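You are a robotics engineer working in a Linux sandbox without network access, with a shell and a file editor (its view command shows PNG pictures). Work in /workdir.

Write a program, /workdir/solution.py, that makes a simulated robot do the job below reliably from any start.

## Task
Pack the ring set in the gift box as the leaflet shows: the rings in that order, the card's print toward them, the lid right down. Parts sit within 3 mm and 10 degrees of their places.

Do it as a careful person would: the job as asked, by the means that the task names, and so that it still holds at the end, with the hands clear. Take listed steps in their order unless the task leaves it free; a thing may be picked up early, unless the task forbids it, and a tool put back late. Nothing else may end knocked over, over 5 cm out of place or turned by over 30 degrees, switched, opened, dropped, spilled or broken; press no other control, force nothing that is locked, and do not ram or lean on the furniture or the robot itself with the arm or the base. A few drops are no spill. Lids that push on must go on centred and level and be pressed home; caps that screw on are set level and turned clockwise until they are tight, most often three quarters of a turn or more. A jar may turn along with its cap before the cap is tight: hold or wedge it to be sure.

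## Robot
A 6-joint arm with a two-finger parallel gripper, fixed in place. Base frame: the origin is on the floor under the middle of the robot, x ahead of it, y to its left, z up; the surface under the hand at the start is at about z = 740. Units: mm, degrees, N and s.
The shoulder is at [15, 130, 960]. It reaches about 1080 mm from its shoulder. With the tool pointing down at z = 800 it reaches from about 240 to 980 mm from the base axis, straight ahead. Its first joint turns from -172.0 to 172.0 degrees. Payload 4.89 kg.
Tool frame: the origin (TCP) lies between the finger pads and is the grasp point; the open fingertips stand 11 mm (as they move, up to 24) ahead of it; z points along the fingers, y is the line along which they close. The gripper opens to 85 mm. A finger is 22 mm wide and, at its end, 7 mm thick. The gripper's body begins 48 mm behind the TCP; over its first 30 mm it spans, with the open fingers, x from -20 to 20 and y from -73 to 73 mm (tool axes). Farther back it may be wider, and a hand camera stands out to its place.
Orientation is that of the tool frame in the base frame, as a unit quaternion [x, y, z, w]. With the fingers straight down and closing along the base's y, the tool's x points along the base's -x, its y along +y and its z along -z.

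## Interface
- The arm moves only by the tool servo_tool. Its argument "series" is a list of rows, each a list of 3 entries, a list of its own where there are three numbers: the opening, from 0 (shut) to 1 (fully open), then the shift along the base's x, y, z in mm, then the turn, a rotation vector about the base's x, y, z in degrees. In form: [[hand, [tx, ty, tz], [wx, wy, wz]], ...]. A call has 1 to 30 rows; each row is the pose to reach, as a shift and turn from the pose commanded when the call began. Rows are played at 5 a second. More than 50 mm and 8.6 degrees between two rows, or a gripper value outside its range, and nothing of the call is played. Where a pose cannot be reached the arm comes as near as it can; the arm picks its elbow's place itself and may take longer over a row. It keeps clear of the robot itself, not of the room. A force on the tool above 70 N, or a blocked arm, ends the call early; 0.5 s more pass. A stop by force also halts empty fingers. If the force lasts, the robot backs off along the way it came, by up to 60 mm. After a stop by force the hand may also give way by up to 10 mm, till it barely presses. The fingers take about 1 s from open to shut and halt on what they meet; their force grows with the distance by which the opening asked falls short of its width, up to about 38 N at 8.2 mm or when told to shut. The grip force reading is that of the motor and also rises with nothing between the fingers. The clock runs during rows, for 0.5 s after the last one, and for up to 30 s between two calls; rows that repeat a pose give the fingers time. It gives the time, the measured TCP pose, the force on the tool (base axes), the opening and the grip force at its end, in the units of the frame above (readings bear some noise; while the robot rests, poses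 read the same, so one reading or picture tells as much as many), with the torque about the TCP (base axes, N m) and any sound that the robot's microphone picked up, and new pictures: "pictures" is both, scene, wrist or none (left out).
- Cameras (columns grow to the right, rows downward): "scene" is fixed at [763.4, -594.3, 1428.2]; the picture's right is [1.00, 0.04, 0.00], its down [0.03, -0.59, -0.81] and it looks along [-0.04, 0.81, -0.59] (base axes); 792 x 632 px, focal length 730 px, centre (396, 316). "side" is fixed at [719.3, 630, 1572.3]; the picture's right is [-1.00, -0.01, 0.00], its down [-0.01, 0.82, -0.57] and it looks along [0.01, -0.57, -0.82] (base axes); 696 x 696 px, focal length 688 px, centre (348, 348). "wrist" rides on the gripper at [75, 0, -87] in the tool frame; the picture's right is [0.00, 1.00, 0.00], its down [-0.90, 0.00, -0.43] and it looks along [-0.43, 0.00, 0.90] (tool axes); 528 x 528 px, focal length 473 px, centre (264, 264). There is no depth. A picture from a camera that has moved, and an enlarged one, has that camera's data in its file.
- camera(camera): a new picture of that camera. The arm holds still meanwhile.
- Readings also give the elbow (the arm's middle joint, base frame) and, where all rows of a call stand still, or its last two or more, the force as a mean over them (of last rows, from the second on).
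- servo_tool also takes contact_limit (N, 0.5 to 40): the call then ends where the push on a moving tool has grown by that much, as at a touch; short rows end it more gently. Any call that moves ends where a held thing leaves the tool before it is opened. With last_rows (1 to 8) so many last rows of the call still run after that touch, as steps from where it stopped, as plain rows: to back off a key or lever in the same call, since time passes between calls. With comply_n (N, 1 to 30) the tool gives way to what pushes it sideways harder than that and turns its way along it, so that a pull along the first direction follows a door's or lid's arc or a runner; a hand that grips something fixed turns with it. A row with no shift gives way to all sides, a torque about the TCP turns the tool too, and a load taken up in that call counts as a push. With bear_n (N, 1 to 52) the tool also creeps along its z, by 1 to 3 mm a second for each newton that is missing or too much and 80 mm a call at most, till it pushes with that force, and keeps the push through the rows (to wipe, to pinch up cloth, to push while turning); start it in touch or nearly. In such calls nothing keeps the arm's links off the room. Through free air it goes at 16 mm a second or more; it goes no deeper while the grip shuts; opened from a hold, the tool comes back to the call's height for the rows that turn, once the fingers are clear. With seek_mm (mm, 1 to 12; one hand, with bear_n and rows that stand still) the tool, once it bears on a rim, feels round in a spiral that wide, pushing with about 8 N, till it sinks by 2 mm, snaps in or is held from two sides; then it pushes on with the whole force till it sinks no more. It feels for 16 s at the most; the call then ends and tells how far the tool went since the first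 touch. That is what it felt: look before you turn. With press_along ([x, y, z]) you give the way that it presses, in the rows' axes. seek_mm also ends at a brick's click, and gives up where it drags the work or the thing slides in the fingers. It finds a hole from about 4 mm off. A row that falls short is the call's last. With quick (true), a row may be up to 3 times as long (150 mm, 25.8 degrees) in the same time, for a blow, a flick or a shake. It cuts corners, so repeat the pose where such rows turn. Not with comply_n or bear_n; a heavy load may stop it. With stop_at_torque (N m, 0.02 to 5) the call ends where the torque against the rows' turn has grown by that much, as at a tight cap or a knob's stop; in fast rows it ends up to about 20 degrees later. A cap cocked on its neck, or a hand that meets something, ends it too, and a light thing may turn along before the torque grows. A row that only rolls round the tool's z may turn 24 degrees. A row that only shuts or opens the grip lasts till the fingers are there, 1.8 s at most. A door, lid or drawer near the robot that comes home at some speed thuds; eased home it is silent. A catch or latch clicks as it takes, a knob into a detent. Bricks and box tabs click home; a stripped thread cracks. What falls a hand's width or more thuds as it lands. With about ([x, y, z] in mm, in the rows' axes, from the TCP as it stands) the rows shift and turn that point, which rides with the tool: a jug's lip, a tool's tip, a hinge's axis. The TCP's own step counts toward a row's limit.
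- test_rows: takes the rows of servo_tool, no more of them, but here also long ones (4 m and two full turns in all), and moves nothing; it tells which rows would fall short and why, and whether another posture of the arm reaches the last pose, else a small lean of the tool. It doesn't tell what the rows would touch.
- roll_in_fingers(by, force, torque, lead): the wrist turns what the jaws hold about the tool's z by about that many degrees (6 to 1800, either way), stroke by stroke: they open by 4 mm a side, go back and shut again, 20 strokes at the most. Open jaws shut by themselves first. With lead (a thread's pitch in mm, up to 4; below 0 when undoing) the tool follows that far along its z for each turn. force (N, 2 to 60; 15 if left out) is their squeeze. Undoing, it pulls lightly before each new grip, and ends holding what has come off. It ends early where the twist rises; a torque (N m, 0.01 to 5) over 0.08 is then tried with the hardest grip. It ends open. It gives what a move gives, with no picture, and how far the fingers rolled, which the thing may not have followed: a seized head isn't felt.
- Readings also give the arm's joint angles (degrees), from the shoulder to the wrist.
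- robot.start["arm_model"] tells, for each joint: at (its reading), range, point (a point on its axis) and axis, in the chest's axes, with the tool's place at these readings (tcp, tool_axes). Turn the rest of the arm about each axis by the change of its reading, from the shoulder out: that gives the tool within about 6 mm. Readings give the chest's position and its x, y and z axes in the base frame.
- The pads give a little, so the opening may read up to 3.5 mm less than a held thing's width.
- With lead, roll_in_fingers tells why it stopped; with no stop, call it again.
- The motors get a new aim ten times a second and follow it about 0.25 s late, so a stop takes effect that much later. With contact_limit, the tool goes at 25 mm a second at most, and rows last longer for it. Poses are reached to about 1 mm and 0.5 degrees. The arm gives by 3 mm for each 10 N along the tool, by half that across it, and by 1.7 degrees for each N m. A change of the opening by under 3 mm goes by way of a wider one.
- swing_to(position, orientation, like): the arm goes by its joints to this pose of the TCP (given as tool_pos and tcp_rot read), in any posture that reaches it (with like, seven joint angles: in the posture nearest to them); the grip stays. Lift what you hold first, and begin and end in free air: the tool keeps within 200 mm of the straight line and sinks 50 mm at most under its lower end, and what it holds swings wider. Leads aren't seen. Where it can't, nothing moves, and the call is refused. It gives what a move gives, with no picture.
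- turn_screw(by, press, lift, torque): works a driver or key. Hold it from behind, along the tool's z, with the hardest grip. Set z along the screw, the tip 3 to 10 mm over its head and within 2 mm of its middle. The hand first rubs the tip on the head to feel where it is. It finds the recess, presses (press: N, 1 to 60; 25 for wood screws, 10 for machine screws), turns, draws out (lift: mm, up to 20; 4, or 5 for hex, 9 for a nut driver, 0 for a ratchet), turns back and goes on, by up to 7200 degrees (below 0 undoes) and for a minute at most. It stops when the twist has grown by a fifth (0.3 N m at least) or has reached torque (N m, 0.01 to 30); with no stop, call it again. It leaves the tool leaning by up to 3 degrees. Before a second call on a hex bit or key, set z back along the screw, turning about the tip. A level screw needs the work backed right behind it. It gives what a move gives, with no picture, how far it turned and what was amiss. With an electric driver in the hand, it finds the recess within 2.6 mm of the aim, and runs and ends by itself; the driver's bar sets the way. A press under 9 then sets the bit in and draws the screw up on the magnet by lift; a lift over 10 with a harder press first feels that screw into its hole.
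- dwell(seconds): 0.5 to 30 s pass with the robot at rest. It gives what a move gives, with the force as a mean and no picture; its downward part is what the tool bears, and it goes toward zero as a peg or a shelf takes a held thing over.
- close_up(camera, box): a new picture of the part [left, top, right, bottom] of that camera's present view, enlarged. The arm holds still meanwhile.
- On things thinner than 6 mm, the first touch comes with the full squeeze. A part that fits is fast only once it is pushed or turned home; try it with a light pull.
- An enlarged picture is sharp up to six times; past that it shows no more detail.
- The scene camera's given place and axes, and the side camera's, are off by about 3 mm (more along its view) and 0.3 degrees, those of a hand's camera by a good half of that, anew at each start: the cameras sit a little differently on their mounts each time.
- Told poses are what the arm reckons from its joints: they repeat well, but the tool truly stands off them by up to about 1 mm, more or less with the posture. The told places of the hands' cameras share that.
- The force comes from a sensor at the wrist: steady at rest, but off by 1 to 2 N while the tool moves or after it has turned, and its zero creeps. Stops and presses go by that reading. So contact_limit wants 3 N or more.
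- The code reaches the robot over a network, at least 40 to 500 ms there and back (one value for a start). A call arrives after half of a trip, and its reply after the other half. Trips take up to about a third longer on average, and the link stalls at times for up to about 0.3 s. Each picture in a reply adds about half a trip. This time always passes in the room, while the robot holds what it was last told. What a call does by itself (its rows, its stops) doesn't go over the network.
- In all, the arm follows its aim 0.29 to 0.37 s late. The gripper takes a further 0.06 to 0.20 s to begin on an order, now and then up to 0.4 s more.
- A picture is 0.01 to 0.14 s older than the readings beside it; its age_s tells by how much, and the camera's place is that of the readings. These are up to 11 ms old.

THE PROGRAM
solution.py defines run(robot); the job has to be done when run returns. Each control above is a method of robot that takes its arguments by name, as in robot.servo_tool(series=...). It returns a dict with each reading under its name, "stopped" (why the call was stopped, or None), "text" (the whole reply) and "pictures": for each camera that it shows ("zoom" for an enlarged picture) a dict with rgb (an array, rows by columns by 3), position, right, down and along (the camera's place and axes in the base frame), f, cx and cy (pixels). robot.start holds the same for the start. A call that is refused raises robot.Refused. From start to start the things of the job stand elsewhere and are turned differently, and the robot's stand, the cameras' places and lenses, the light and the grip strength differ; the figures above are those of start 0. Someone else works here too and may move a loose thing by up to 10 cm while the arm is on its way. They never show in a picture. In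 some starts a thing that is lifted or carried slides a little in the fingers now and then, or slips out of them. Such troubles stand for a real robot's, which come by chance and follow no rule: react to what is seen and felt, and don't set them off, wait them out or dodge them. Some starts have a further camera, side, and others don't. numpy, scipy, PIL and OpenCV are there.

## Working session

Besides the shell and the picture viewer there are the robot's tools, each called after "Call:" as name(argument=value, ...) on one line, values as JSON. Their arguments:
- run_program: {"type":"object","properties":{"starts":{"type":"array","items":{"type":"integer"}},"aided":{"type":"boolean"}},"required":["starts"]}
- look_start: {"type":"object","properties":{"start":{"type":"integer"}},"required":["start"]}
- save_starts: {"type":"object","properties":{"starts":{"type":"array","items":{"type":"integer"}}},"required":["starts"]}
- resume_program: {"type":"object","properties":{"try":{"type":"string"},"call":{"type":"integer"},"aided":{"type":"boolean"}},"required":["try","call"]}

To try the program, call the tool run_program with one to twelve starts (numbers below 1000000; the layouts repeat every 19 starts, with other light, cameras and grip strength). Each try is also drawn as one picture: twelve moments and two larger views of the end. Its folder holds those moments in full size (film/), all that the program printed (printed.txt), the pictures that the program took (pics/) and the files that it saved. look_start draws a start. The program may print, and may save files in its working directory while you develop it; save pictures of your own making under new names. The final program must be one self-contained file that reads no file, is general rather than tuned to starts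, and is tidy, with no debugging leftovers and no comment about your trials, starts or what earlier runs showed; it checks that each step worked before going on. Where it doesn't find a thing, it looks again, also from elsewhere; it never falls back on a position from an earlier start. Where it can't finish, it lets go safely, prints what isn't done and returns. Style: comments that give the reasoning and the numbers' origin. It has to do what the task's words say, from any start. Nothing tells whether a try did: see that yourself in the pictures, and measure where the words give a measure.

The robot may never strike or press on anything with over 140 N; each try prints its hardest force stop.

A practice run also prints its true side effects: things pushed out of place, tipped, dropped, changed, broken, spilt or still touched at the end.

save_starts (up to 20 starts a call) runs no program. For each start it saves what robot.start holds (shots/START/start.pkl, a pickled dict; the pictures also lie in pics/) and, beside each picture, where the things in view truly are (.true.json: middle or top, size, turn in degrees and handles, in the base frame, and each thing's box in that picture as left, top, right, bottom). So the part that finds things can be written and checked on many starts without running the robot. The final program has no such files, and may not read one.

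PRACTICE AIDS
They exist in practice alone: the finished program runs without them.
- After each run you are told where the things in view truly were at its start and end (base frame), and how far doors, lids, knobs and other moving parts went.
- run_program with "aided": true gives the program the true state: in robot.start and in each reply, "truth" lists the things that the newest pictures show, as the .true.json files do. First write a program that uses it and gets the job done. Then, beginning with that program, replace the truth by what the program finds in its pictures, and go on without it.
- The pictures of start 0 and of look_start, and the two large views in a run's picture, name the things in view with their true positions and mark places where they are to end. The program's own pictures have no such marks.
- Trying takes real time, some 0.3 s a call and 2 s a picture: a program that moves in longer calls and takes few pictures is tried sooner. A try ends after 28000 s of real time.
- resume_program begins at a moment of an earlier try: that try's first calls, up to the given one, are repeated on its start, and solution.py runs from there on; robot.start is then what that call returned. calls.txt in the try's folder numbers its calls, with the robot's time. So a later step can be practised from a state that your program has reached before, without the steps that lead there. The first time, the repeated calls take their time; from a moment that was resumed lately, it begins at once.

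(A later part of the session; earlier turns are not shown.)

View /tmp/m.png

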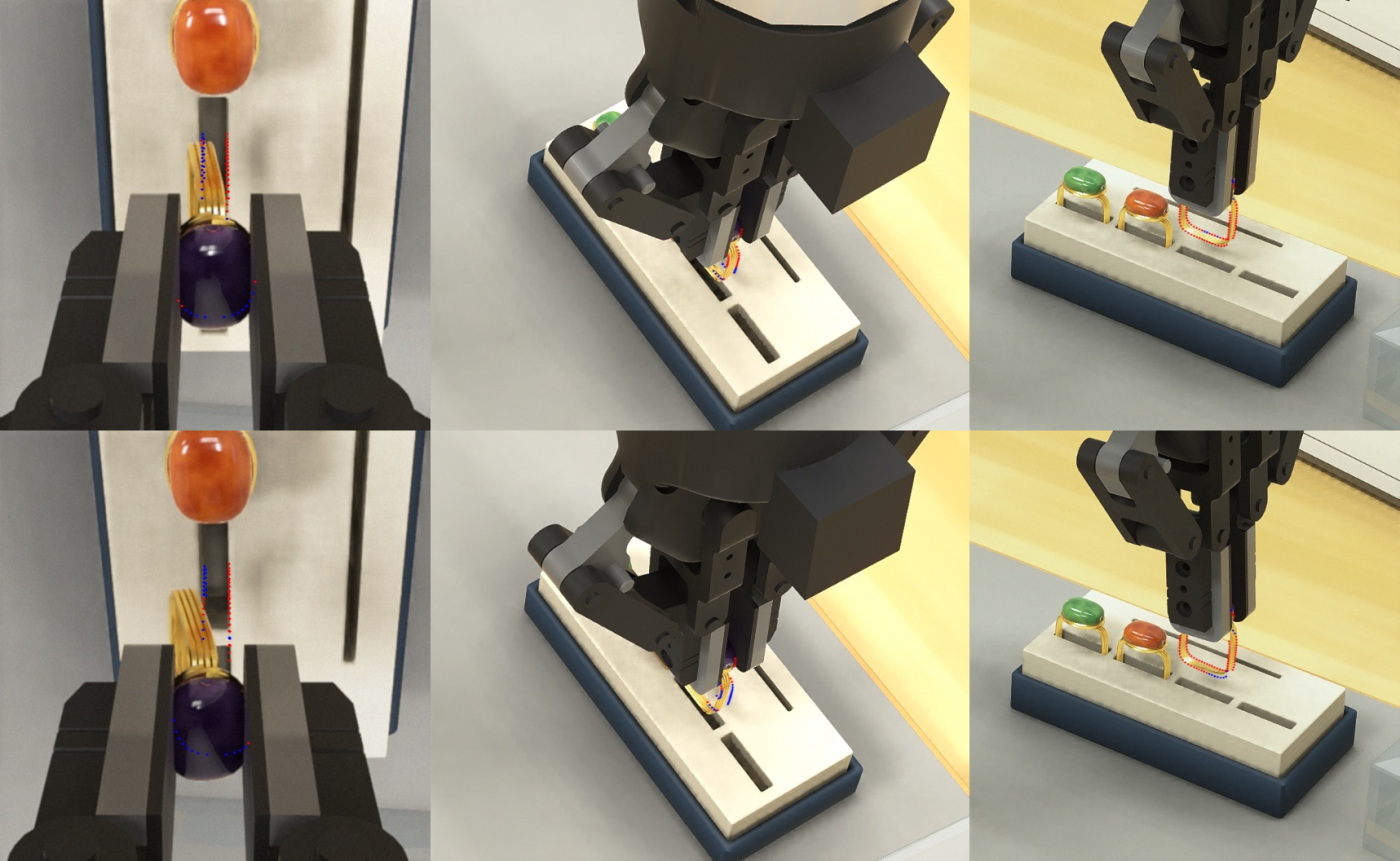

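```bash
cd /workdir/dev && git status --short | head && wc -l src/* && cat src/10_head.py src/20_vision.py
```

```text
  154 src/10_head.py
  295 src/20_vision.py
  287 src/30_find.py
  195 src/40_arm.py
  270 src/50_world.py
  459 src/60_job.py
 1660 total
"""Pack the ring set in the gift box as the leaflet shows.

The leaflet's steps are followed in order: pad into the box, rings into the pad, card
behind them, lid on. Every fit has only about half a millimetre of play, so each part
is measured by fitting its outline to enlarged pictures, once where it lies and again
in the fingers, and is lowered by feel. A ring that does not stand is stood up first.

Units are mm, degrees and N. A pose is a 4 x 4 matrix, in the base frame unless said.
"""
import contextlib
import copy
import functools
import itertools

import cv2
import numpy as np
from scipy.spatial.transform import Rotation

# ---------------------------------------------------------------- sizes of the parts
# Measured in enlarged pictures. Each part's frame lies in its middle, with x along its
# length and z up; y points from the ring slots to the card slot and on to the leaflet.
BOX = np.array([114, 55, 16.0])
BOX_FLOOR = 4.0
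PAD = np.array([107, 48, 22.0])
RING_SLOT, RING_SLOT_Y, RING_PITCH, RING_SLOT_DEPTH = (22.1, 4.9), -7.0, 25.5, 11.0
CARD_SLOT, CARD_SLOT_Y, CARD_SLOT_DEPTH = (62.0, 2.1), 16.0, 12.0
CARD = np.array([60, 1.1, 32.0])
LID = np.array([114, 55, 37.0])
# A ring's frame lies in the middle of its band, y along the finger hole, z to the stone.
# Band and stone are superellipses, given by half sizes and exponent.
BAND, BAND_POWER, BAND_HALF_WIDTH, BAND_WIRE = 10.4, 4.65, 1.8, 0.8
STONE, STONE_POWER, STONE_Z = np.array([7.68, 5.75, 3.45]), 2.7, 13.55
# The board's frame lies in the middle of its top; rack and card holder are part of it.
TABLE_Z = 740.0
BOARD = np.array([500, 200, 12.0])
BOARD_Z = TABLE_Z + BOARD[2]
MAT = (494, 194, .2)
RACK, RACK_AT = np.array([176, 24, 15.0]), (-135, -65, 7.5)
HOLDER, HOLDER_AT = np.array([72, 20, 12.0]), (140, -65, 6)
HOLDER_SLOT_DEPTH = 9.0
LEAFLET, LEAFLET_SLOPE = (420, 297), 63  # an A3 sheet that leans back
# Each stone's range of hue in degrees and its least saturation and brightness, all
# with the board's grey mat taken for white. Wood and gold have hues of 30 to 45.
STONE_COLOURS = {"green": (85, 145, .25, .35), "orange": (5, 25, .58, .75),
                 "purple": (245, 310, .22, .4), "teal": (155, 198, .27, .6),
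                 "pink": (315, 359, .11, 1.1)}

X, Y, Z = np.eye(3)


class Trouble(Exception):
    """A step did not work and may be tried again; the text says what was seen or felt."""


class Stuck(Exception):
    """The job cannot be finished."""


def title(name):
    return f"{name} ring" if name in STONE_COLOURS else name


# -------------------------------------------------------------------------- geometry
def unit(v):
    v = np.asarray(v, float)
    return v / (np.linalg.norm(v, axis=-1, keepdims=True) + 1e-12)


def pose(axes=None, origin=(0, 0, 0)):
    T = np.eye(4)
    if axes is not None:
        T[:3, :3] = axes
    T[:3, 3] = origin
    return T


def shift(x, y, z):
    return pose(None, (x, y, z))


def spin(axis, degrees):
    return pose(cv2.Rodrigues(unit(axis) * np.radians(degrees))[0])


def inv(T):
    return pose(T[:3, :3].T, -T[:3, :3].T @ T[:3, 3])


def apply(T, points):
    return np.asarray(points, float) @ T[:3, :3].T + T[:3, 3]


def nudged(T, step):
    """T shifted by step[:3] and turned about its own origin by the vector step[3:]."""
    return pose(cv2.Rodrigues(np.radians(step[3:]))[0] @ T[:3, :3], T[:3, 3] + step[:3])


def step_between(A, B):
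    """The step with which nudged() takes A to B."""
    turn = Rotation.from_matrix(B[:3, :3] @ A[:3, :3].T).as_rotvec(degrees=True)
    return np.r_[B[:3, 3] - A[:3, 3], turn]


def gap(A, B):
    """Distance and angle between two poses."""
    step = step_between(A, B)
    return np.linalg.norm(step[:3]), np.linalg.norm(step[3:])


def heading(direction):
    return np.degrees(np.arctan2(direction[1], direction[0]))


def tilt(T):
    return np.degrees(np.arccos(np.clip(T[2, 2], -1, 1)))


def level(T):
    return shift(*T[:3, 3]) @ spin(Z, heading(T[:3, 0]))


def turned_like(T, other):
    """T or T turned end for end, whichever is nearer to the other pose."""
    return min((T, T @ spin(Z, 180)), key=lambda A: gap(A, other)[1])


def corners(size):
    return np.array(list(itertools.product((-.5, .5), repeat=3))) * size


def block_distance(points, block):
    """Distance of points from a block (pose, size); below zero inside it."""
    T, size = block
    over = np.abs((points - T[:3, 3]) @ T[:3, :3]) - np.asarray(size) / 2
    return np.linalg.norm(np.maximum(over, 0), axis=1) + np.minimum(over.max(1), 0)


def hidden(points, eye, blocks):
    """Which of the points have one of the blocks between them and the eye."""
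    result = np.zeros(len(points), bool)
    far = np.linalg.norm(eye - points, axis=1) - 15  # short of the camera's own housing
    for T, size in blocks:
        start = (points - T[:3, 3]) @ T[:3, :3]
        way = unit(eye - points) @ T[:3, :3] + 1e-9
        a, b = (np.asarray(size) / 2 - start) / way, (-np.asarray(size) / 2 - start) / way
        enter, leave = np.minimum(a, b).max(1), np.maximum(a, b).min(1)
        result |= (leave > enter) & (leave > .8) & (enter < far)
    return result


def placed(T, blocks):
    return [(T @ local, size) for local, size in blocks]


# -------------------------------------------------------------------------- pictures
class View:
    """A picture, the pose of its camera, and the blocks known to stand in the way."""

    def __init__(self, picture, mount_error):
        axes = np.stack([picture[k] for k in ("right", "down", "along")], 1)
        self.told = pose(Rotation.from_matrix(axes).as_matrix(), picture["position"])
        self.camera = self.told @ mount_error
        self.f = picture["f"]
        self.centre = np.array([picture["cx"], picture["cy"]]) - .5
        self.rgb = np.asarray(picture["rgb"], np.uint8)
        self.size = np.array(self.rgb.shape[1::-1])
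        self.blocks = []
        # Colour counts for more than brightness, since shadows change only the latter.
        lab = cv2.cvtColor(np.float32(self.rgb) / 255, cv2.COLOR_RGB2Lab)
        self.lab = cv2.GaussianBlur(lab * np.float32([1, 1.5, 1.5]), (0, 0), .7)

    @property
    def eye(self):
        return self.camera[:3, 3]

    def depth(self, points):
        return np.maximum((points - self.eye) @ self.camera[:3, 2], 1)

    def project(self, points):
        sideways = (points - self.eye) @ self.camera[:3, :2]
        return self.centre + self.f * sideways / self.depth(points)[..., None]

    def shows(self, points, margin=3):
        pixels = self.project(points)
        return ((pixels > margin) & (pixels < self.size - 1 - margin)).all(-1)

    def rays(self, pixels):
        sideways = (np.asarray(pixels, float) - self.centre) / self.f
        return unit(sideways @ self.camera[:3, :2].T + self.camera[:3, 2])

    def at_height(self, pixels, z):
        rays = self.rays(pixels)
        return self.eye + rays * (z - self.eye[2]) / np.minimum(rays[..., 2:], -1e-3)

    def flattened(self, image, plane, size, cell):
        """The image as it lies on a plane: columns along its x, rows along its y."""
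        corner = inv(self.camera) @ plane @ shift(-size[0] / 2, -size[1] / 2, 0)
        lens = np.array([[self.f, 0, self.centre[0]], [0, self.f, self.centre[1]], [0, 0, 1]])
        return cv2.warpPerspective(image, lens @ (corner[:3, [0, 1, 3]] * [cell, cell, 1]),
                                   (int(size[0] / cell), int(size[1] / cell)),
                                   flags=cv2.INTER_LINEAR | cv2.WARP_INVERSE_MAP)

    def hsv(self, grey):
        """Hue, saturation and brightness, on a scale where the colour grey is white 1."""
        smooth = cv2.GaussianBlur(np.float32(self.rgb / grey), (0, 0), .8)
        return cv2.split(cv2.cvtColor(smooth, cv2.COLOR_RGB2HSV))


def crossing(eyes, rays):
    """The point nearest to all the rays, and its largest distance from one of them."""
    across = [np.eye(3) - np.outer(r, r) for r in rays]
    point = np.linalg.lstsq(sum(across), sum(a @ e for a, e in zip(across, eyes)), rcond=None)[0]
    return point, max(np.linalg.norm(a @ (point - e)) for a, e in zip(across, eyes))


# -------------------------------------------------------------------------- outlines
# An outline is a function of the eye's place in a part's frame. It gives points on the
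# part's edges, the edges' directions, and directions to the side that looks plain.
def joined(*pieces):
    return tuple(np.concatenate(column) for column in zip(*pieces))


def line(start, end, outward, spacing=4.0):
    start, end = np.asarray(start, float), np.asarray(end, float)
    count = max(2, int(np.linalg.norm(end - start) / spacing))
    along = np.linspace(0, 1, count + 2)[1:-1, None]
    return (start + along * (end - start), np.tile(unit(end - start), (count, 1)),
            np.tile(unit(outward), (count, 1)))


def block_outline(size, rounding=0.0, spacing=4.0):
    """The silhouette of a block whose edges are rounded by that radius."""
    half = np.asarray(size) / 2

    def outline(eye):
        lines = []
        for k, a, b in itertools.product(range(3), (-1, 1), (-1, 1)):
            along, first, second = np.roll(np.eye(3), -k, 0) * [[1], [a], [b]]
            middle = (first + second) * (half - rounding)
            sight = unit(eye - middle)
            if (sight @ first > 0) != (sight @ second > 0):
                outward = unit(first * abs(sight @ second) + second * abs(sight @ first))
                middle = middle + outward * rounding
                lines.append(line(middle - along * half, middle + along * half, outward, spacing))
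        return joined(*lines)
    return outline


def slot_rim(x, y, size):
    middle, a, b = np.array([x, y, PAD[2] / 2]), X * size[0] / 2, Y * size[1] / 2
    return joined(*(line(middle + out - along, middle + out + along, out)
                    for out, along in ((a, b), (-a, b), (b, a), (-b, a))))


PAD_SLOTS = joined(slot_rim(0, CARD_SLOT_Y, CARD_SLOT),
                   *(slot_rim((k - 1.5) * RING_PITCH, RING_SLOT_Y, RING_SLOT) for k in range(4)))
box_outline = block_outline(BOX, 1.2)
pad_body_outline = block_outline(PAD, .3)
holder_outline = block_outline(HOLDER, 0.0, 2.0)
lid_outline = block_outline(LID, 1.0, 3.0)
card_outline = block_outline(CARD, 0.0, 1.5)


def slots_outline(eye):
    """The slots' rims, if the pad's top is seen at more than 10 degrees."""
    in_sight = unit(eye - Z * PAD[2] / 2)[2] > .17
    return tuple(column[:len(column) * in_sight] for column in PAD_SLOTS)


def pad_outline(eye):
    return joined(pad_body_outline(eye), slots_outline(eye))


def board_outline(eye):
    """The board is wood on wood; its grey mat, the rack and the holder show far better."""
    pieces = []
    for size, at in ((MAT, np.zeros(3)), (RACK, RACK_AT), (HOLDER, HOLDER_AT)):
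        points, along, outward = block_outline(size, 0, 6)(eye - at)
        pieces.append((points + at, along, outward))
    return joined(*pieces)


def band_curve(count):
    """Points round the outside of a ring's band, with their normals."""
    angle = (np.arange(count) + .5) * 2 * np.pi / count
    circle = np.stack([np.cos(angle), 0 * angle, np.sin(angle)], 1)
    points = BAND * circle / np.linalg.norm(circle, BAND_POWER, axis=1, keepdims=True)
    # The wire is wound as a helix that advances 0.9 mm a turn.
    points[:, 1] = -.9 * np.arctan2(circle[:, 0], -circle[:, 2]) / (2 * np.pi)
    return points, unit(np.sign(circle) * np.abs(circle) ** (BAND_POWER - 1))


def stone_surface(normals):
    """The points of the stone at which it has these normals."""
    dual = STONE_POWER / (STONE_POWER - 1)
    scaled = np.abs(normals * STONE)
    scaled /= np.linalg.norm(scaled, dual, axis=-1, keepdims=True)
    return STONE * np.sign(normals) * scaled ** (dual - 1) + Z * STONE_Z


def ring_outline(eye):
    """The band's outer and inner silhouette and the stone's, where they stand free."""
    points, normals = band_curve(64)
    along = np.cross(normals, Y)
    rim = np.outer(np.sign(((eye - points) * normals).sum(1)) * np.sign(eye[1]), Y)
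    sight = unit(eye - Z * STONE_Z)
    across = unit(np.cross(sight, [.3, .5, .1]))
    around = unit(points[::2, ::2]) @ np.stack([across, np.cross(sight, across)])
    points, along, outward = joined(
        (points - rim * BAND_HALF_WIDTH, along, normals - rim),
        (points + rim * BAND_HALF_WIDTH - normals * BAND_WIRE, along, rim - normals),
        (stone_surface(around), np.cross(around, sight), around))
    # Follow the line of sight just outside each point; drop those where it meets the ring.
    sights = unit(eye - points)
    aside = unit(np.cross(sights, along))
    aside *= np.sign((aside * outward).sum(1))[:, None]
    trail = (points + .6 * aside)[:, None] + sights[:, None] * np.arange(-24, 24, .7)[:, None]
    x, y, z = np.float32(trail).transpose(2, 0, 1)
    radius = (np.abs(x) ** BAND_POWER + np.abs(z) ** BAND_POWER) ** (1 / BAND_POWER)
    in_band = (np.abs(y) < BAND_HALF_WIDTH) & (radius < BAND) & (radius > BAND - BAND_WIRE)
    in_setting = ((x / 8.8) ** 2 + (y / 6.6) ** 2 < 1) & (np.abs(z - 11.4) < 1.3)
    in_stone = (np.abs(np.float32((trail - Z * STONE_Z) / STONE)) ** STONE_POWER).sum(2) < 1
    free = ~(in_band | in_setting | in_stone).any(1)
    return points[free], along[free], outward[free]


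# ------------------------------------------------------------------ fitting outlines
FREE = (20, 20, 20, 20, 20, 20)


def find_edges(view, outline, T, reach):
    """Look across an outline, up to reach mm to each side, for edges in the picture.

    Gives the outline's visible points, the directions across it, how far along them
    the edge lies, and how clearly it shows (0 to 1). An edge counts as clear when the
    picture is plain just outside it, which tells a silhouette from grooves and glints.
    """
    points, along, outward = outline(apply(inv(T), view.eye))
    points, along, outward = apply(T, points), along @ T[:3, :3].T, outward @ T[:3, :3].T
    across = np.cross(unit(view.eye - points), along)
    seen = (view.shows(points, 6) & (np.linalg.norm(across, axis=1) > .25)
            & ~hidden(points, view.eye, view.blocks))
    if not seen.any():
        return np.zeros((0, 3)), np.zeros((0, 3)), np.zeros(0), np.zeros(0)
    points, along, outward, across = points[seen], along[seen], outward[seen], unit(across[seen])
    across *= np.sign((across * outward).sum(1))[:, None]
    pixels = view.project(points)
    tangent = unit(view.project(points + .1 * along) - pixels)
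    normal = tangent[:, ::-1] * [1, -1]
    scale = 10 * ((view.project(points + .1 * across) - pixels) * normal).sum(1)
    normal, scale = normal * np.sign(scale)[:, None], np.abs(scale)

    half = int(max(2, reach * np.median(scale)))
    plain = int(np.clip(.9 * np.median(scale), 3, 8))
    steps = np.arange(-half - 2, half + plain + 6.0)
    grid = pixels[:, None] + normal[:, None] * steps[:, None]
    profile = np.mean([cv2.remap(view.lab, np.float32(grid + k * tangent[:, None]), None,
                                 cv2.INTER_LINEAR, borderMode=cv2.BORDER_REPLICATE)
                       for k in np.linspace(-4.5, 4.5, 7)], 0)
    slope = np.linalg.norm(profile[:, 2:] - profile[:, :-2], axis=2)
    n = 2 * half + 1
    before, here, after = slope[:, :n], slope[:, 1:n + 1], slope[:, 2:n + 2]
    outside = np.max([slope[:, k:k + n] for k in range(5, 5 + plain)], 0)
    # 0.7 is about twice the slope that the cameras' grain gives on a plain surface.
    clear = here / (here + 2 * outside + .7) * (here >= before) * (here >= after)
    best = np.arange(len(points)), (clear * np.exp(-.2 * (steps[2:n + 2] / half) ** 2)).argmax(1)
    a, b, c = before[best], here[best], after[best]
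    found = best[1] - half + np.clip(.5 * (a - c) / (a - 2 * b + c - 1e-6), -.5, .5)
    return points, across, found / scale, np.clip((clear[best] - .35) / .25, 0, 1)


def tolerance(view, T):
    """How far an edge may lie off a right fit: the arm's repeatability, or most of a pixel."""
    return max(.25, .7 * view.depth(T[:3, 3]) / view.f)


def agreement(outline, T, views, least=.15, slack=False):
    """The share of the visible outline that lies on edges of the pictures.

    If less than the share `least` of it is visible, the lack counts against it. With
    slack it may shift in each picture by the 1 mm that the arm's postures differ.
    """
    shares, whole = [], 0
    for view in views:
        seen = fit(outline, T, [view], (1, .7), (.3, .3, .3, .01, .01, .01)) if slack else T
        limit = 1.6 * tolerance(view, seen)
        _, _, off, clear = find_edges(view, outline, seen, limit)
        shares.extend(clear * np.exp(-.5 * (off / limit) ** 2))
        whole += len(outline(apply(inv(seen), view.eye))[0])
    return sum(shares) / max(len(shares), least * whole, 1)


def edge_equations(view, outline, T, reach):
    """Weighted linear equations for a step of the part and for one of the camera."""
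    points, across, off, clear = find_edges(view, outline, T, reach)
    spread = max(tolerance(view, T), reach / 3)
    weight = np.sqrt(clear) / (1 + (off / (1.5 * spread)) ** 2) / (2 * spread)
    part = np.c_[across, np.radians(np.cross(points - T[:3, 3], across))]
    axes = view.camera[:3, :3]
    camera = -np.c_[across @ axes, np.radians(np.cross(points - view.eye, across)) @ axes]
    return part * weight[:, None], camera * weight[:, None], off * weight


def fit(outline, guess, views, reaches, freedom=FREE):
    """The pose near the guess at which the outline lies on the pictures' edges.

    The search narrows through reaches. freedom says how far the guess may be off,
    along and about the part's own axes, and holds what the pictures do not tell.
    """
    T = guess
    hold = np.kron(np.eye(2), guess[:3, :3].T) / np.array(freedom)[:, None]
    for reach in reaches:
        A, _, b = joined(*(edge_equations(view, outline, T, reach) for view in views))
        step = np.linalg.lstsq(np.r_[A, hold], np.r_[b, hold @ step_between(T, guess)], rcond=None)
        T = nudged(T, step[0])
    return T


def best_fit(outline, guesses, views, reaches, freedom=FREE, least=.15):
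    """Fit from each guess; gives the best agreement and its pose."""
    fits = [fit(outline, guess, views, reaches, freedom) for guess in guesses]
    return max(((agreement(outline, T, views, least), T) for T in fits),
               key=lambda rated: rated[0], default=(0, None))


def fit_mount(views, known, outline=None, T=None):
    """Find how a camera sits off its told place, and put its views right.

    known lists (view, outline, pose) of things whose pose is certain. A further thing,
    seen in all the views, may be given with a rough pose that is fitted along.
    """
    error = inv(views[0].told) @ views[0].camera
    # The mounts are told to be off by about 3 mm and 0.3 degrees.
    hold = np.diag(1 / np.array([20] * 6 + [3, 3, 5, .3, .3, .3]))
    for reach in (6, 5, 4, 3, 2, 1.5, 1, .7, .7):
        rows = [edge_equations(view, outline, T, reach) for view in views if outline]
        for sighting in known:
            part, camera, off = edge_equations(*sighting, reach)
            rows.append((0 * part, camera, off))
        part, camera, off = joined(*rows)
        back = hold @ np.r_[np.zeros(6), step_between(error, pose())]
        step = np.linalg.lstsq(np.r_[np.c_[part, camera], hold], np.r_[off, back], rcond=None)[0]
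        error = error @ nudged(pose(), step[6:])
        T = nudged(T, step[:6]) if outline else None
        for view in views:
            view.camera = view.told @ error
    return error, T

bash: git: command not found
```

```bash
cd /workdir/dev && cat src/30_find.py
```

```text
# -------------------------------------------------------------------- finding things
def is_wood(hue, saturation):
    return (hue > 22) & (hue < 62) & (saturation > .27)


def rectangles(view, image, rate, middle, span, cell, count=1, yaws=range(0, 180, 3)):
    """Level poses at the height of middle where rate(flattened image) peaks, best first."""
    peaks = []
    for yaw in yaws:
        plane = shift(*middle) @ spin(Z, yaw)
        rating = rate(view.flattened(image, plane, (span, span), cell))
        for _ in range(count):
            _, value, _, at = cv2.minMaxLoc(rating)
            peaks.append((value, plane @ shift(*(np.array(at) * cell - span / 2), 0)))
            cv2.circle(rating, at, int(8 / cell), -9, -1)
    return distinct(peaks, count, 8, 10)


def distinct(rated, count, distance, angle):
    """The best of the (rating, pose) pairs, leaving out those close to a better one."""
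    kept = []
    for value, T in sorted(rated, key=lambda pair: -pair[0]):
        gaps = (gap(turned_like(T, other), other) for _, other in kept)
        if all(d > distance or a > angle for d, a in gaps):
            kept.append((value, T))
        if len(kept) == count:
            break
    return kept


def patches(view, inside, around, size, middle, span, cell, count=1):
    """Rectangles of that size filled by one mask and framed by another; rated 0 to 1."""
    inner = np.round(np.array(size[:2]) / cell).astype(int)
    outer = inner + 2 * int(size[1] / 6 / cell)
    share = inner.prod() / outer.prod()

    def rate(flat):
        within, wider = cv2.blur(flat, tuple(inner)), cv2.blur(flat, tuple(outer))
        return within[..., 0] * (wider[..., 1] - share * within[..., 1]) / (1 - share)
    return rectangles(view, np.float32(np.dstack([inside, around])), rate, middle, span, cell, count)


def board_candidates(view):
    """A grey rectangle on the wooden table, anywhere in the arm's reach."""
    hue, saturation, value = view.hsv(128)
    wood = is_wood(hue, saturation)
    return patches(view, ~wood & (value > .2), wood & (value > .9), BOARD,
                   (650, 0, BOARD_Z), 1500, 5)


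def lying_blocks(search, size, middle):
    """Rated poses of a block that lies flat or on its long side, from a search for its top."""
    rated = []
    for turn, (length, width, height) in ((pose(), size), (spin(X, 90), size[[0, 2, 1]])):
        for rating, top in search((length, width), (*middle[:2], BOARD_Z + height - 2)):
            rated.append((rating, top @ shift(0, 0, -height / 2) @ turn))
    return rated


# Each of these gives rated rough poses of a part within span mm round a place.
def box_candidates(view, grey, middle, span):
    hue, saturation, value = view.hsv(grey)
    blue = (hue > 190) & (hue < 245) & (saturation > .2) & (value < 1)
    return patches(view, blue, ~blue, BOX, (*middle[:2], BOARD_Z + BOX[2] / 2), span, 1.5)


def pad_candidates(view, grey, middle, span):
    _, saturation, value = view.hsv(grey)
    white = (saturation < .16) & (value > 1.35)
    return lying_blocks(lambda size, at: patches(view, white, ~white, size, at, span, 1.5, 2),
                        PAD, middle)


def frames(view, inside, size, middle, span):
    """Rectangles of that size, filled by a mask, that show an edge along all four sides.

    Edges are averaged along their length to lift them out of the grain, and count the
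    same however strong, so that faint ones are not outdone by those of other things.
    """
    length, width = (int(side) for side in size[:2])

    def sides(flat, along, across):
        slope = cv2.blur(cv2.Sobel(flat, cv2.CV_32F, 0, 1, ksize=1), (15, 1))
        slope = slope - cv2.blur(slope, (1, 9))  # soft shadows drop out
        slope = cv2.sqrt(cv2.transform(slope * slope, np.ones((1, 3))))
        slope = cv2.dilate(slope ** 2 / (slope ** 2 + .7), np.ones((5, 1)))
        slope = cv2.blur(slope, (along, 1))
        return np.roll(slope, across // 2, 0) * np.roll(slope, -(across // 2), 0)

    def rate(flat):
        lab = np.ascontiguousarray(flat[..., :3])
        edges = sides(lab, length, width) * sides(cv2.transpose(lab), width, length).T
        return np.maximum(edges, 0) ** .25 * cv2.blur(flat[..., 3], (length, width))
    return rectangles(view, np.dstack([view.lab, np.float32(inside)]), rate, middle, span, 1.0, 3)


def lid_candidates(view, grey, middle, span):
    """The clear lid dulls what lies behind it: nothing in it is dark or of a full colour."""
    hue, saturation, value = view.hsv(grey)
    dull = (value > .75) & (saturation < .36) & ~((hue > 190) & (saturation > .25))
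    return lying_blocks(lambda size, at: frames(view, dull, size, at, span), LID, middle)


def card_candidates(view, grey, middle, span):
    """A card that has fallen flat: cream on one side and brown on the other."""
    hue, saturation, _ = view.hsv(grey)
    warm = (hue > 15) & (hue < 65) & (saturation > .06)
    faces = frames(view, warm, CARD[::2], (*middle[:2], BOARD_Z - 4), span)
    return [(rating, face @ spin(X, 90)) for rating, face in faces]


def tipped(T, size):
    """A level block's pose, and the same tipped about its top, as over the board's edge."""
    top = shift(0, 0, np.abs(T[2, :3]) @ size / 2) @ level(T)
    return [T] + [top @ spin(axis, 11) @ inv(top) @ T for axis in (X, -X, Y, -Y)]


def colour_blobs(hsv, colour, paler=1.0):
    """(area in pixels, middle) of each blob of a stone's colour, and the mask of them."""
    low, high, saturation, value = STONE_COLOURS[colour]
    mask = np.uint8((hsv[0] > low) & (hsv[0] < high) & (hsv[1] > saturation * paler)
                    & (hsv[2] > value))
    mask = cv2.morphologyEx(mask, cv2.MORPH_OPEN, np.ones((3, 3)))
    _, _, stats, middles = cv2.connectedComponentsWithStats(mask)
    return list(zip(stats[1:, cv2.CC_STAT_AREA], middles[1:])), mask


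def stone_sightings(view, grey, colour):
    """(area in mm2, pixel) of each thing that may be that stone, largest first."""
    blobs, sightings = sorted(colour_blobs(view.hsv(grey), colour)[0], key=lambda b: -b[0]), []
    while blobs:
        scale = view.f / view.depth(view.at_height(blobs[0][1], BOARD_Z + 10))
        # Glints and the band cut a stone into pieces; gather those within its length.
        near = [np.linalg.norm(middle - blobs[0][1]) < 14 * scale for _, middle in blobs]
        areas, middles = zip(*itertools.compress(blobs, near))
        blobs = [blob for blob, taken in zip(blobs, near) if not taken]
        if 6 < sum(areas) / scale ** 2 < 300:
            sightings.append((sum(areas) / scale ** 2, np.average(middles, 0, areas)))
    return sightings


def ring_turns():
    """Orientations about 12 degrees apart; a ring looks the same turned half round."""
    k = np.arange(300) + .5
    angles = [(2.39996 * i, np.arccos(1 - i / 150), roll)  # a golden-angle spiral
              for i in k for roll in np.radians(np.arange(0, 180, 12))]
    return Rotation.from_euler("ZYZ", angles).as_matrix()


def ring_guesses(views, grey, colour, stone):
    """Poses of a ring round its stone at which the band lies along lines in the pictures."""
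    turns = ring_turns()
    points, normals = band_curve(28)
    free = points[:, 2] < 8
    points = (points[free] * .96 - Z * (STONE_Z + .7)) @ turns.transpose(0, 2, 1) + stone
    along = np.cross(normals[free], Y) @ turns.transpose(0, 2, 1)
    rating = np.zeros(len(turns))
    for view in views:
        dx, dy = (cv2.Sobel(view.lab, cv2.CV_32F, *order, scale=.25) for order in ((1, 0), (0, 1)))
        tensor = np.dstack([(dy * dy).sum(2), (dx * dx).sum(2), -2 * (dx * dy).sum(2)])
        tensor /= tensor[..., :2].sum(2, keepdims=True) + 16  # all clear lines count alike
        tensor = cv2.GaussianBlur(tensor, (0, 0), view.f / view.depth(stone))
        on_stone = np.float32(colour_blobs(view.hsv(grey), colour)[1])
        pixels = view.project(points)
        tx, ty = unit(view.project(points + along) - pixels).transpose(2, 0, 1)
        a, b, c, covered = cv2.split(cv2.remap(np.dstack([tensor, on_stone]), np.float32(pixels),
                                               None, cv2.INTER_LINEAR))
        lines = np.sqrt(np.maximum(a * tx * tx + b * ty * ty + c * tx * ty, 0))
        rating += np.where(covered > .5, .4, np.minimum(lines, .55)).mean(1)
    rated = [(rating[k], pose(turns[k], stone) @ shift(0, 0, -STONE_Z - .7))
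             for k in np.argsort(-rating)[:200]]
    return [T for _, T in distinct(rated, 6, 99, 18)]


def find_leaflet(view, grey, board):
    """The pose of the leaflet's sheet, from its foot: paper with bare wood in front."""
    hue, saturation, value = view.hsv(grey)
    masks = np.dstack([(saturation < .2) & (value > .9), is_wood(hue, saturation)])
    cell, strip = 2, 6

    def rate(flat):
        flat = cv2.blur(flat, (LEAFLET[0] // cell, strip))
        return np.roll(flat[..., 0], -strip // 2, 0) * np.roll(flat[..., 1], strip // 2 + 1, 0)
    value, foot = rectangles(view, np.float32(masks), rate, apply(board, (0, 330, -BOARD[2])),
                             760, cell, 1, heading(board[:3, 0]) + np.arange(-40, 40, 1.5))[0]
    return foot @ spin(X, LEAFLET_SLOPE) @ shift(0, LEAFLET[1] / 2, 0) if value > .4 else None


def read_leaflet(view, grey, leaflet):
    """The stones from left to right with the card behind them, as drawn from above.

    That drawing is the one with four large ovals in a level, evenly spaced row.
    """
    sheet = view.flattened(np.float32(view.rgb / grey), leaflet, (520, 300), .5)
    hsv = cv2.split(cv2.cvtColor(cv2.GaussianBlur(sheet, (0, 0), 1.5), cv2.COLOR_RGB2HSV))
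    ovals = [(*middle, area, colour) for colour in STONE_COLOURS
             for area, middle in colour_blobs(hsv, colour, .7)[0] if 300 < area < 4000]
    rows = []
    for row in itertools.combinations(sorted(ovals), 4):
        x, y, areas, colours = zip(*row)
        pitch = np.mean(np.diff(x))
        if len(set(colours)) == 4 and max(np.ptp(y), np.ptp(np.diff(x))) < .25 * pitch:
            rows.append((min(areas), colours, np.mean(x), np.mean(y), pitch))
    if not rows:
        return None
    _, colours, x, y, pitch = max(rows)
    # The beige pad reaches farther on the card's side of the row.
    beige = (hsv[0] > 25) & (hsv[0] < 70) & (hsv[1] > .12)
    below, above = (cv2.getRectSubPix(np.float32(beige), (int(3 * pitch), int(.35 * pitch)),
                                      (x, y + side * pitch)).mean() for side in (-1, 1))
    return list(colours if above > below - .3 else colours[::-1])


# Each of these gives (agreement, pose) of a part that lies near a place, from close views.
NARROWING = (7, 6, 5, 4, 3, 2, 1.5, 1, .7)


def block_guesses(search, size, views, grey, near):
    rated = [pair for view in views for pair in search(view, grey, near, 2.1 * size[0])]
    return [guess for _, T in distinct(rated, 5, 3, 4) for guess in tipped(T, size)]


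def measure_box(views, grey, near):
    guesses = [T for view in views for _, T in box_candidates(view, grey, near, 240)]
    return best_fit(box_outline, guesses, views, NARROWING, (20, 20, 2, .05, .05, 20))


def measure_pad(views, grey, near):
    guesses = block_guesses(pad_candidates, PAD, views, grey, near)
    return best_fit(pad_body_outline, guesses, views, NARROWING, least=.5)


def measure_lid(views, grey, near):
    guesses = block_guesses(lid_candidates, LID, views, grey, near)
    return best_fit(lid_outline, guesses, views, NARROWING[1:], least=.5)


def measure_card(views, grey, near):
    guesses = block_guesses(card_candidates, CARD, views, grey, near)
    return best_fit(card_outline, guesses, views, NARROWING, least=.8)


def by_its_slots(views, body):
    """Of the four ways in which the pad fills that body, the one that its slots show."""
    ways = []
    for T in (body, *(body @ spin(axis, 180) for axis in (X, Y, Z))):
        # A face that no picture shows may have the slots; one seen blank has not.
        shown = any(len(slots_outline(apply(inv(T), view.eye))[0]) for view in views)
        ways.append((agreement(slots_outline, T, views, slack=True) if shown else .4, T))
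    return fit(pad_outline, max(ways, key=lambda way: way[0])[1], views, NARROWING[6:])


def by_its_print(views, card):
    """The card's pose, turned so that the print is toward -y and the bold line on top."""
    sides = []
    for T in (card, card @ spin(Z, 180)):
        view = min(views, key=lambda v: unit(v.eye - T[:3, 3]) @ T[:3, 1])
        face = view.flattened(view.lab[..., 0], T @ spin(X, 90), (46, 24), .2)
        ink = face < .6 * cv2.dilate(face, np.ones((1, 15)))
        facing = unit(view.eye - T[:3, 3]) @ T[:3, 1] < -.2
        # A side that no picture shows may bear the print; a side seen blank does not.
        share = ink.mean() if facing else .015
        sides.append((share, T if ink[60:].sum() >= ink[:60].sum() * facing else T @ spin(Y, 180)))
    return max(sides, key=lambda side: side[0])[1]


def stone_place(views, grey, colour, near):
    """Where the lines of sight to a stone cross, or None."""
    eyes, rays = [], []
    for view in views:
        for _, pixel in stone_sightings(view, grey, colour):
            if np.linalg.norm(view.at_height(pixel, near[2]) - near) < 45:
                eyes.append(view.eye)
                rays.append(view.rays(pixel))
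                break
    if len(eyes) < 2:
        return None
    place, miss = crossing(eyes, rays)
    return place if miss < 4 else None


def measure_ring(views, grey, near, colour):
    stone = stone_place(views, grey, colour, near)
    guesses = [] if stone is None else ring_guesses(views, grey, colour, stone)
    return best_fit(ring_outline, guesses, views, (3, 2.5, 2, 1.5, 1, .7, .5))
```

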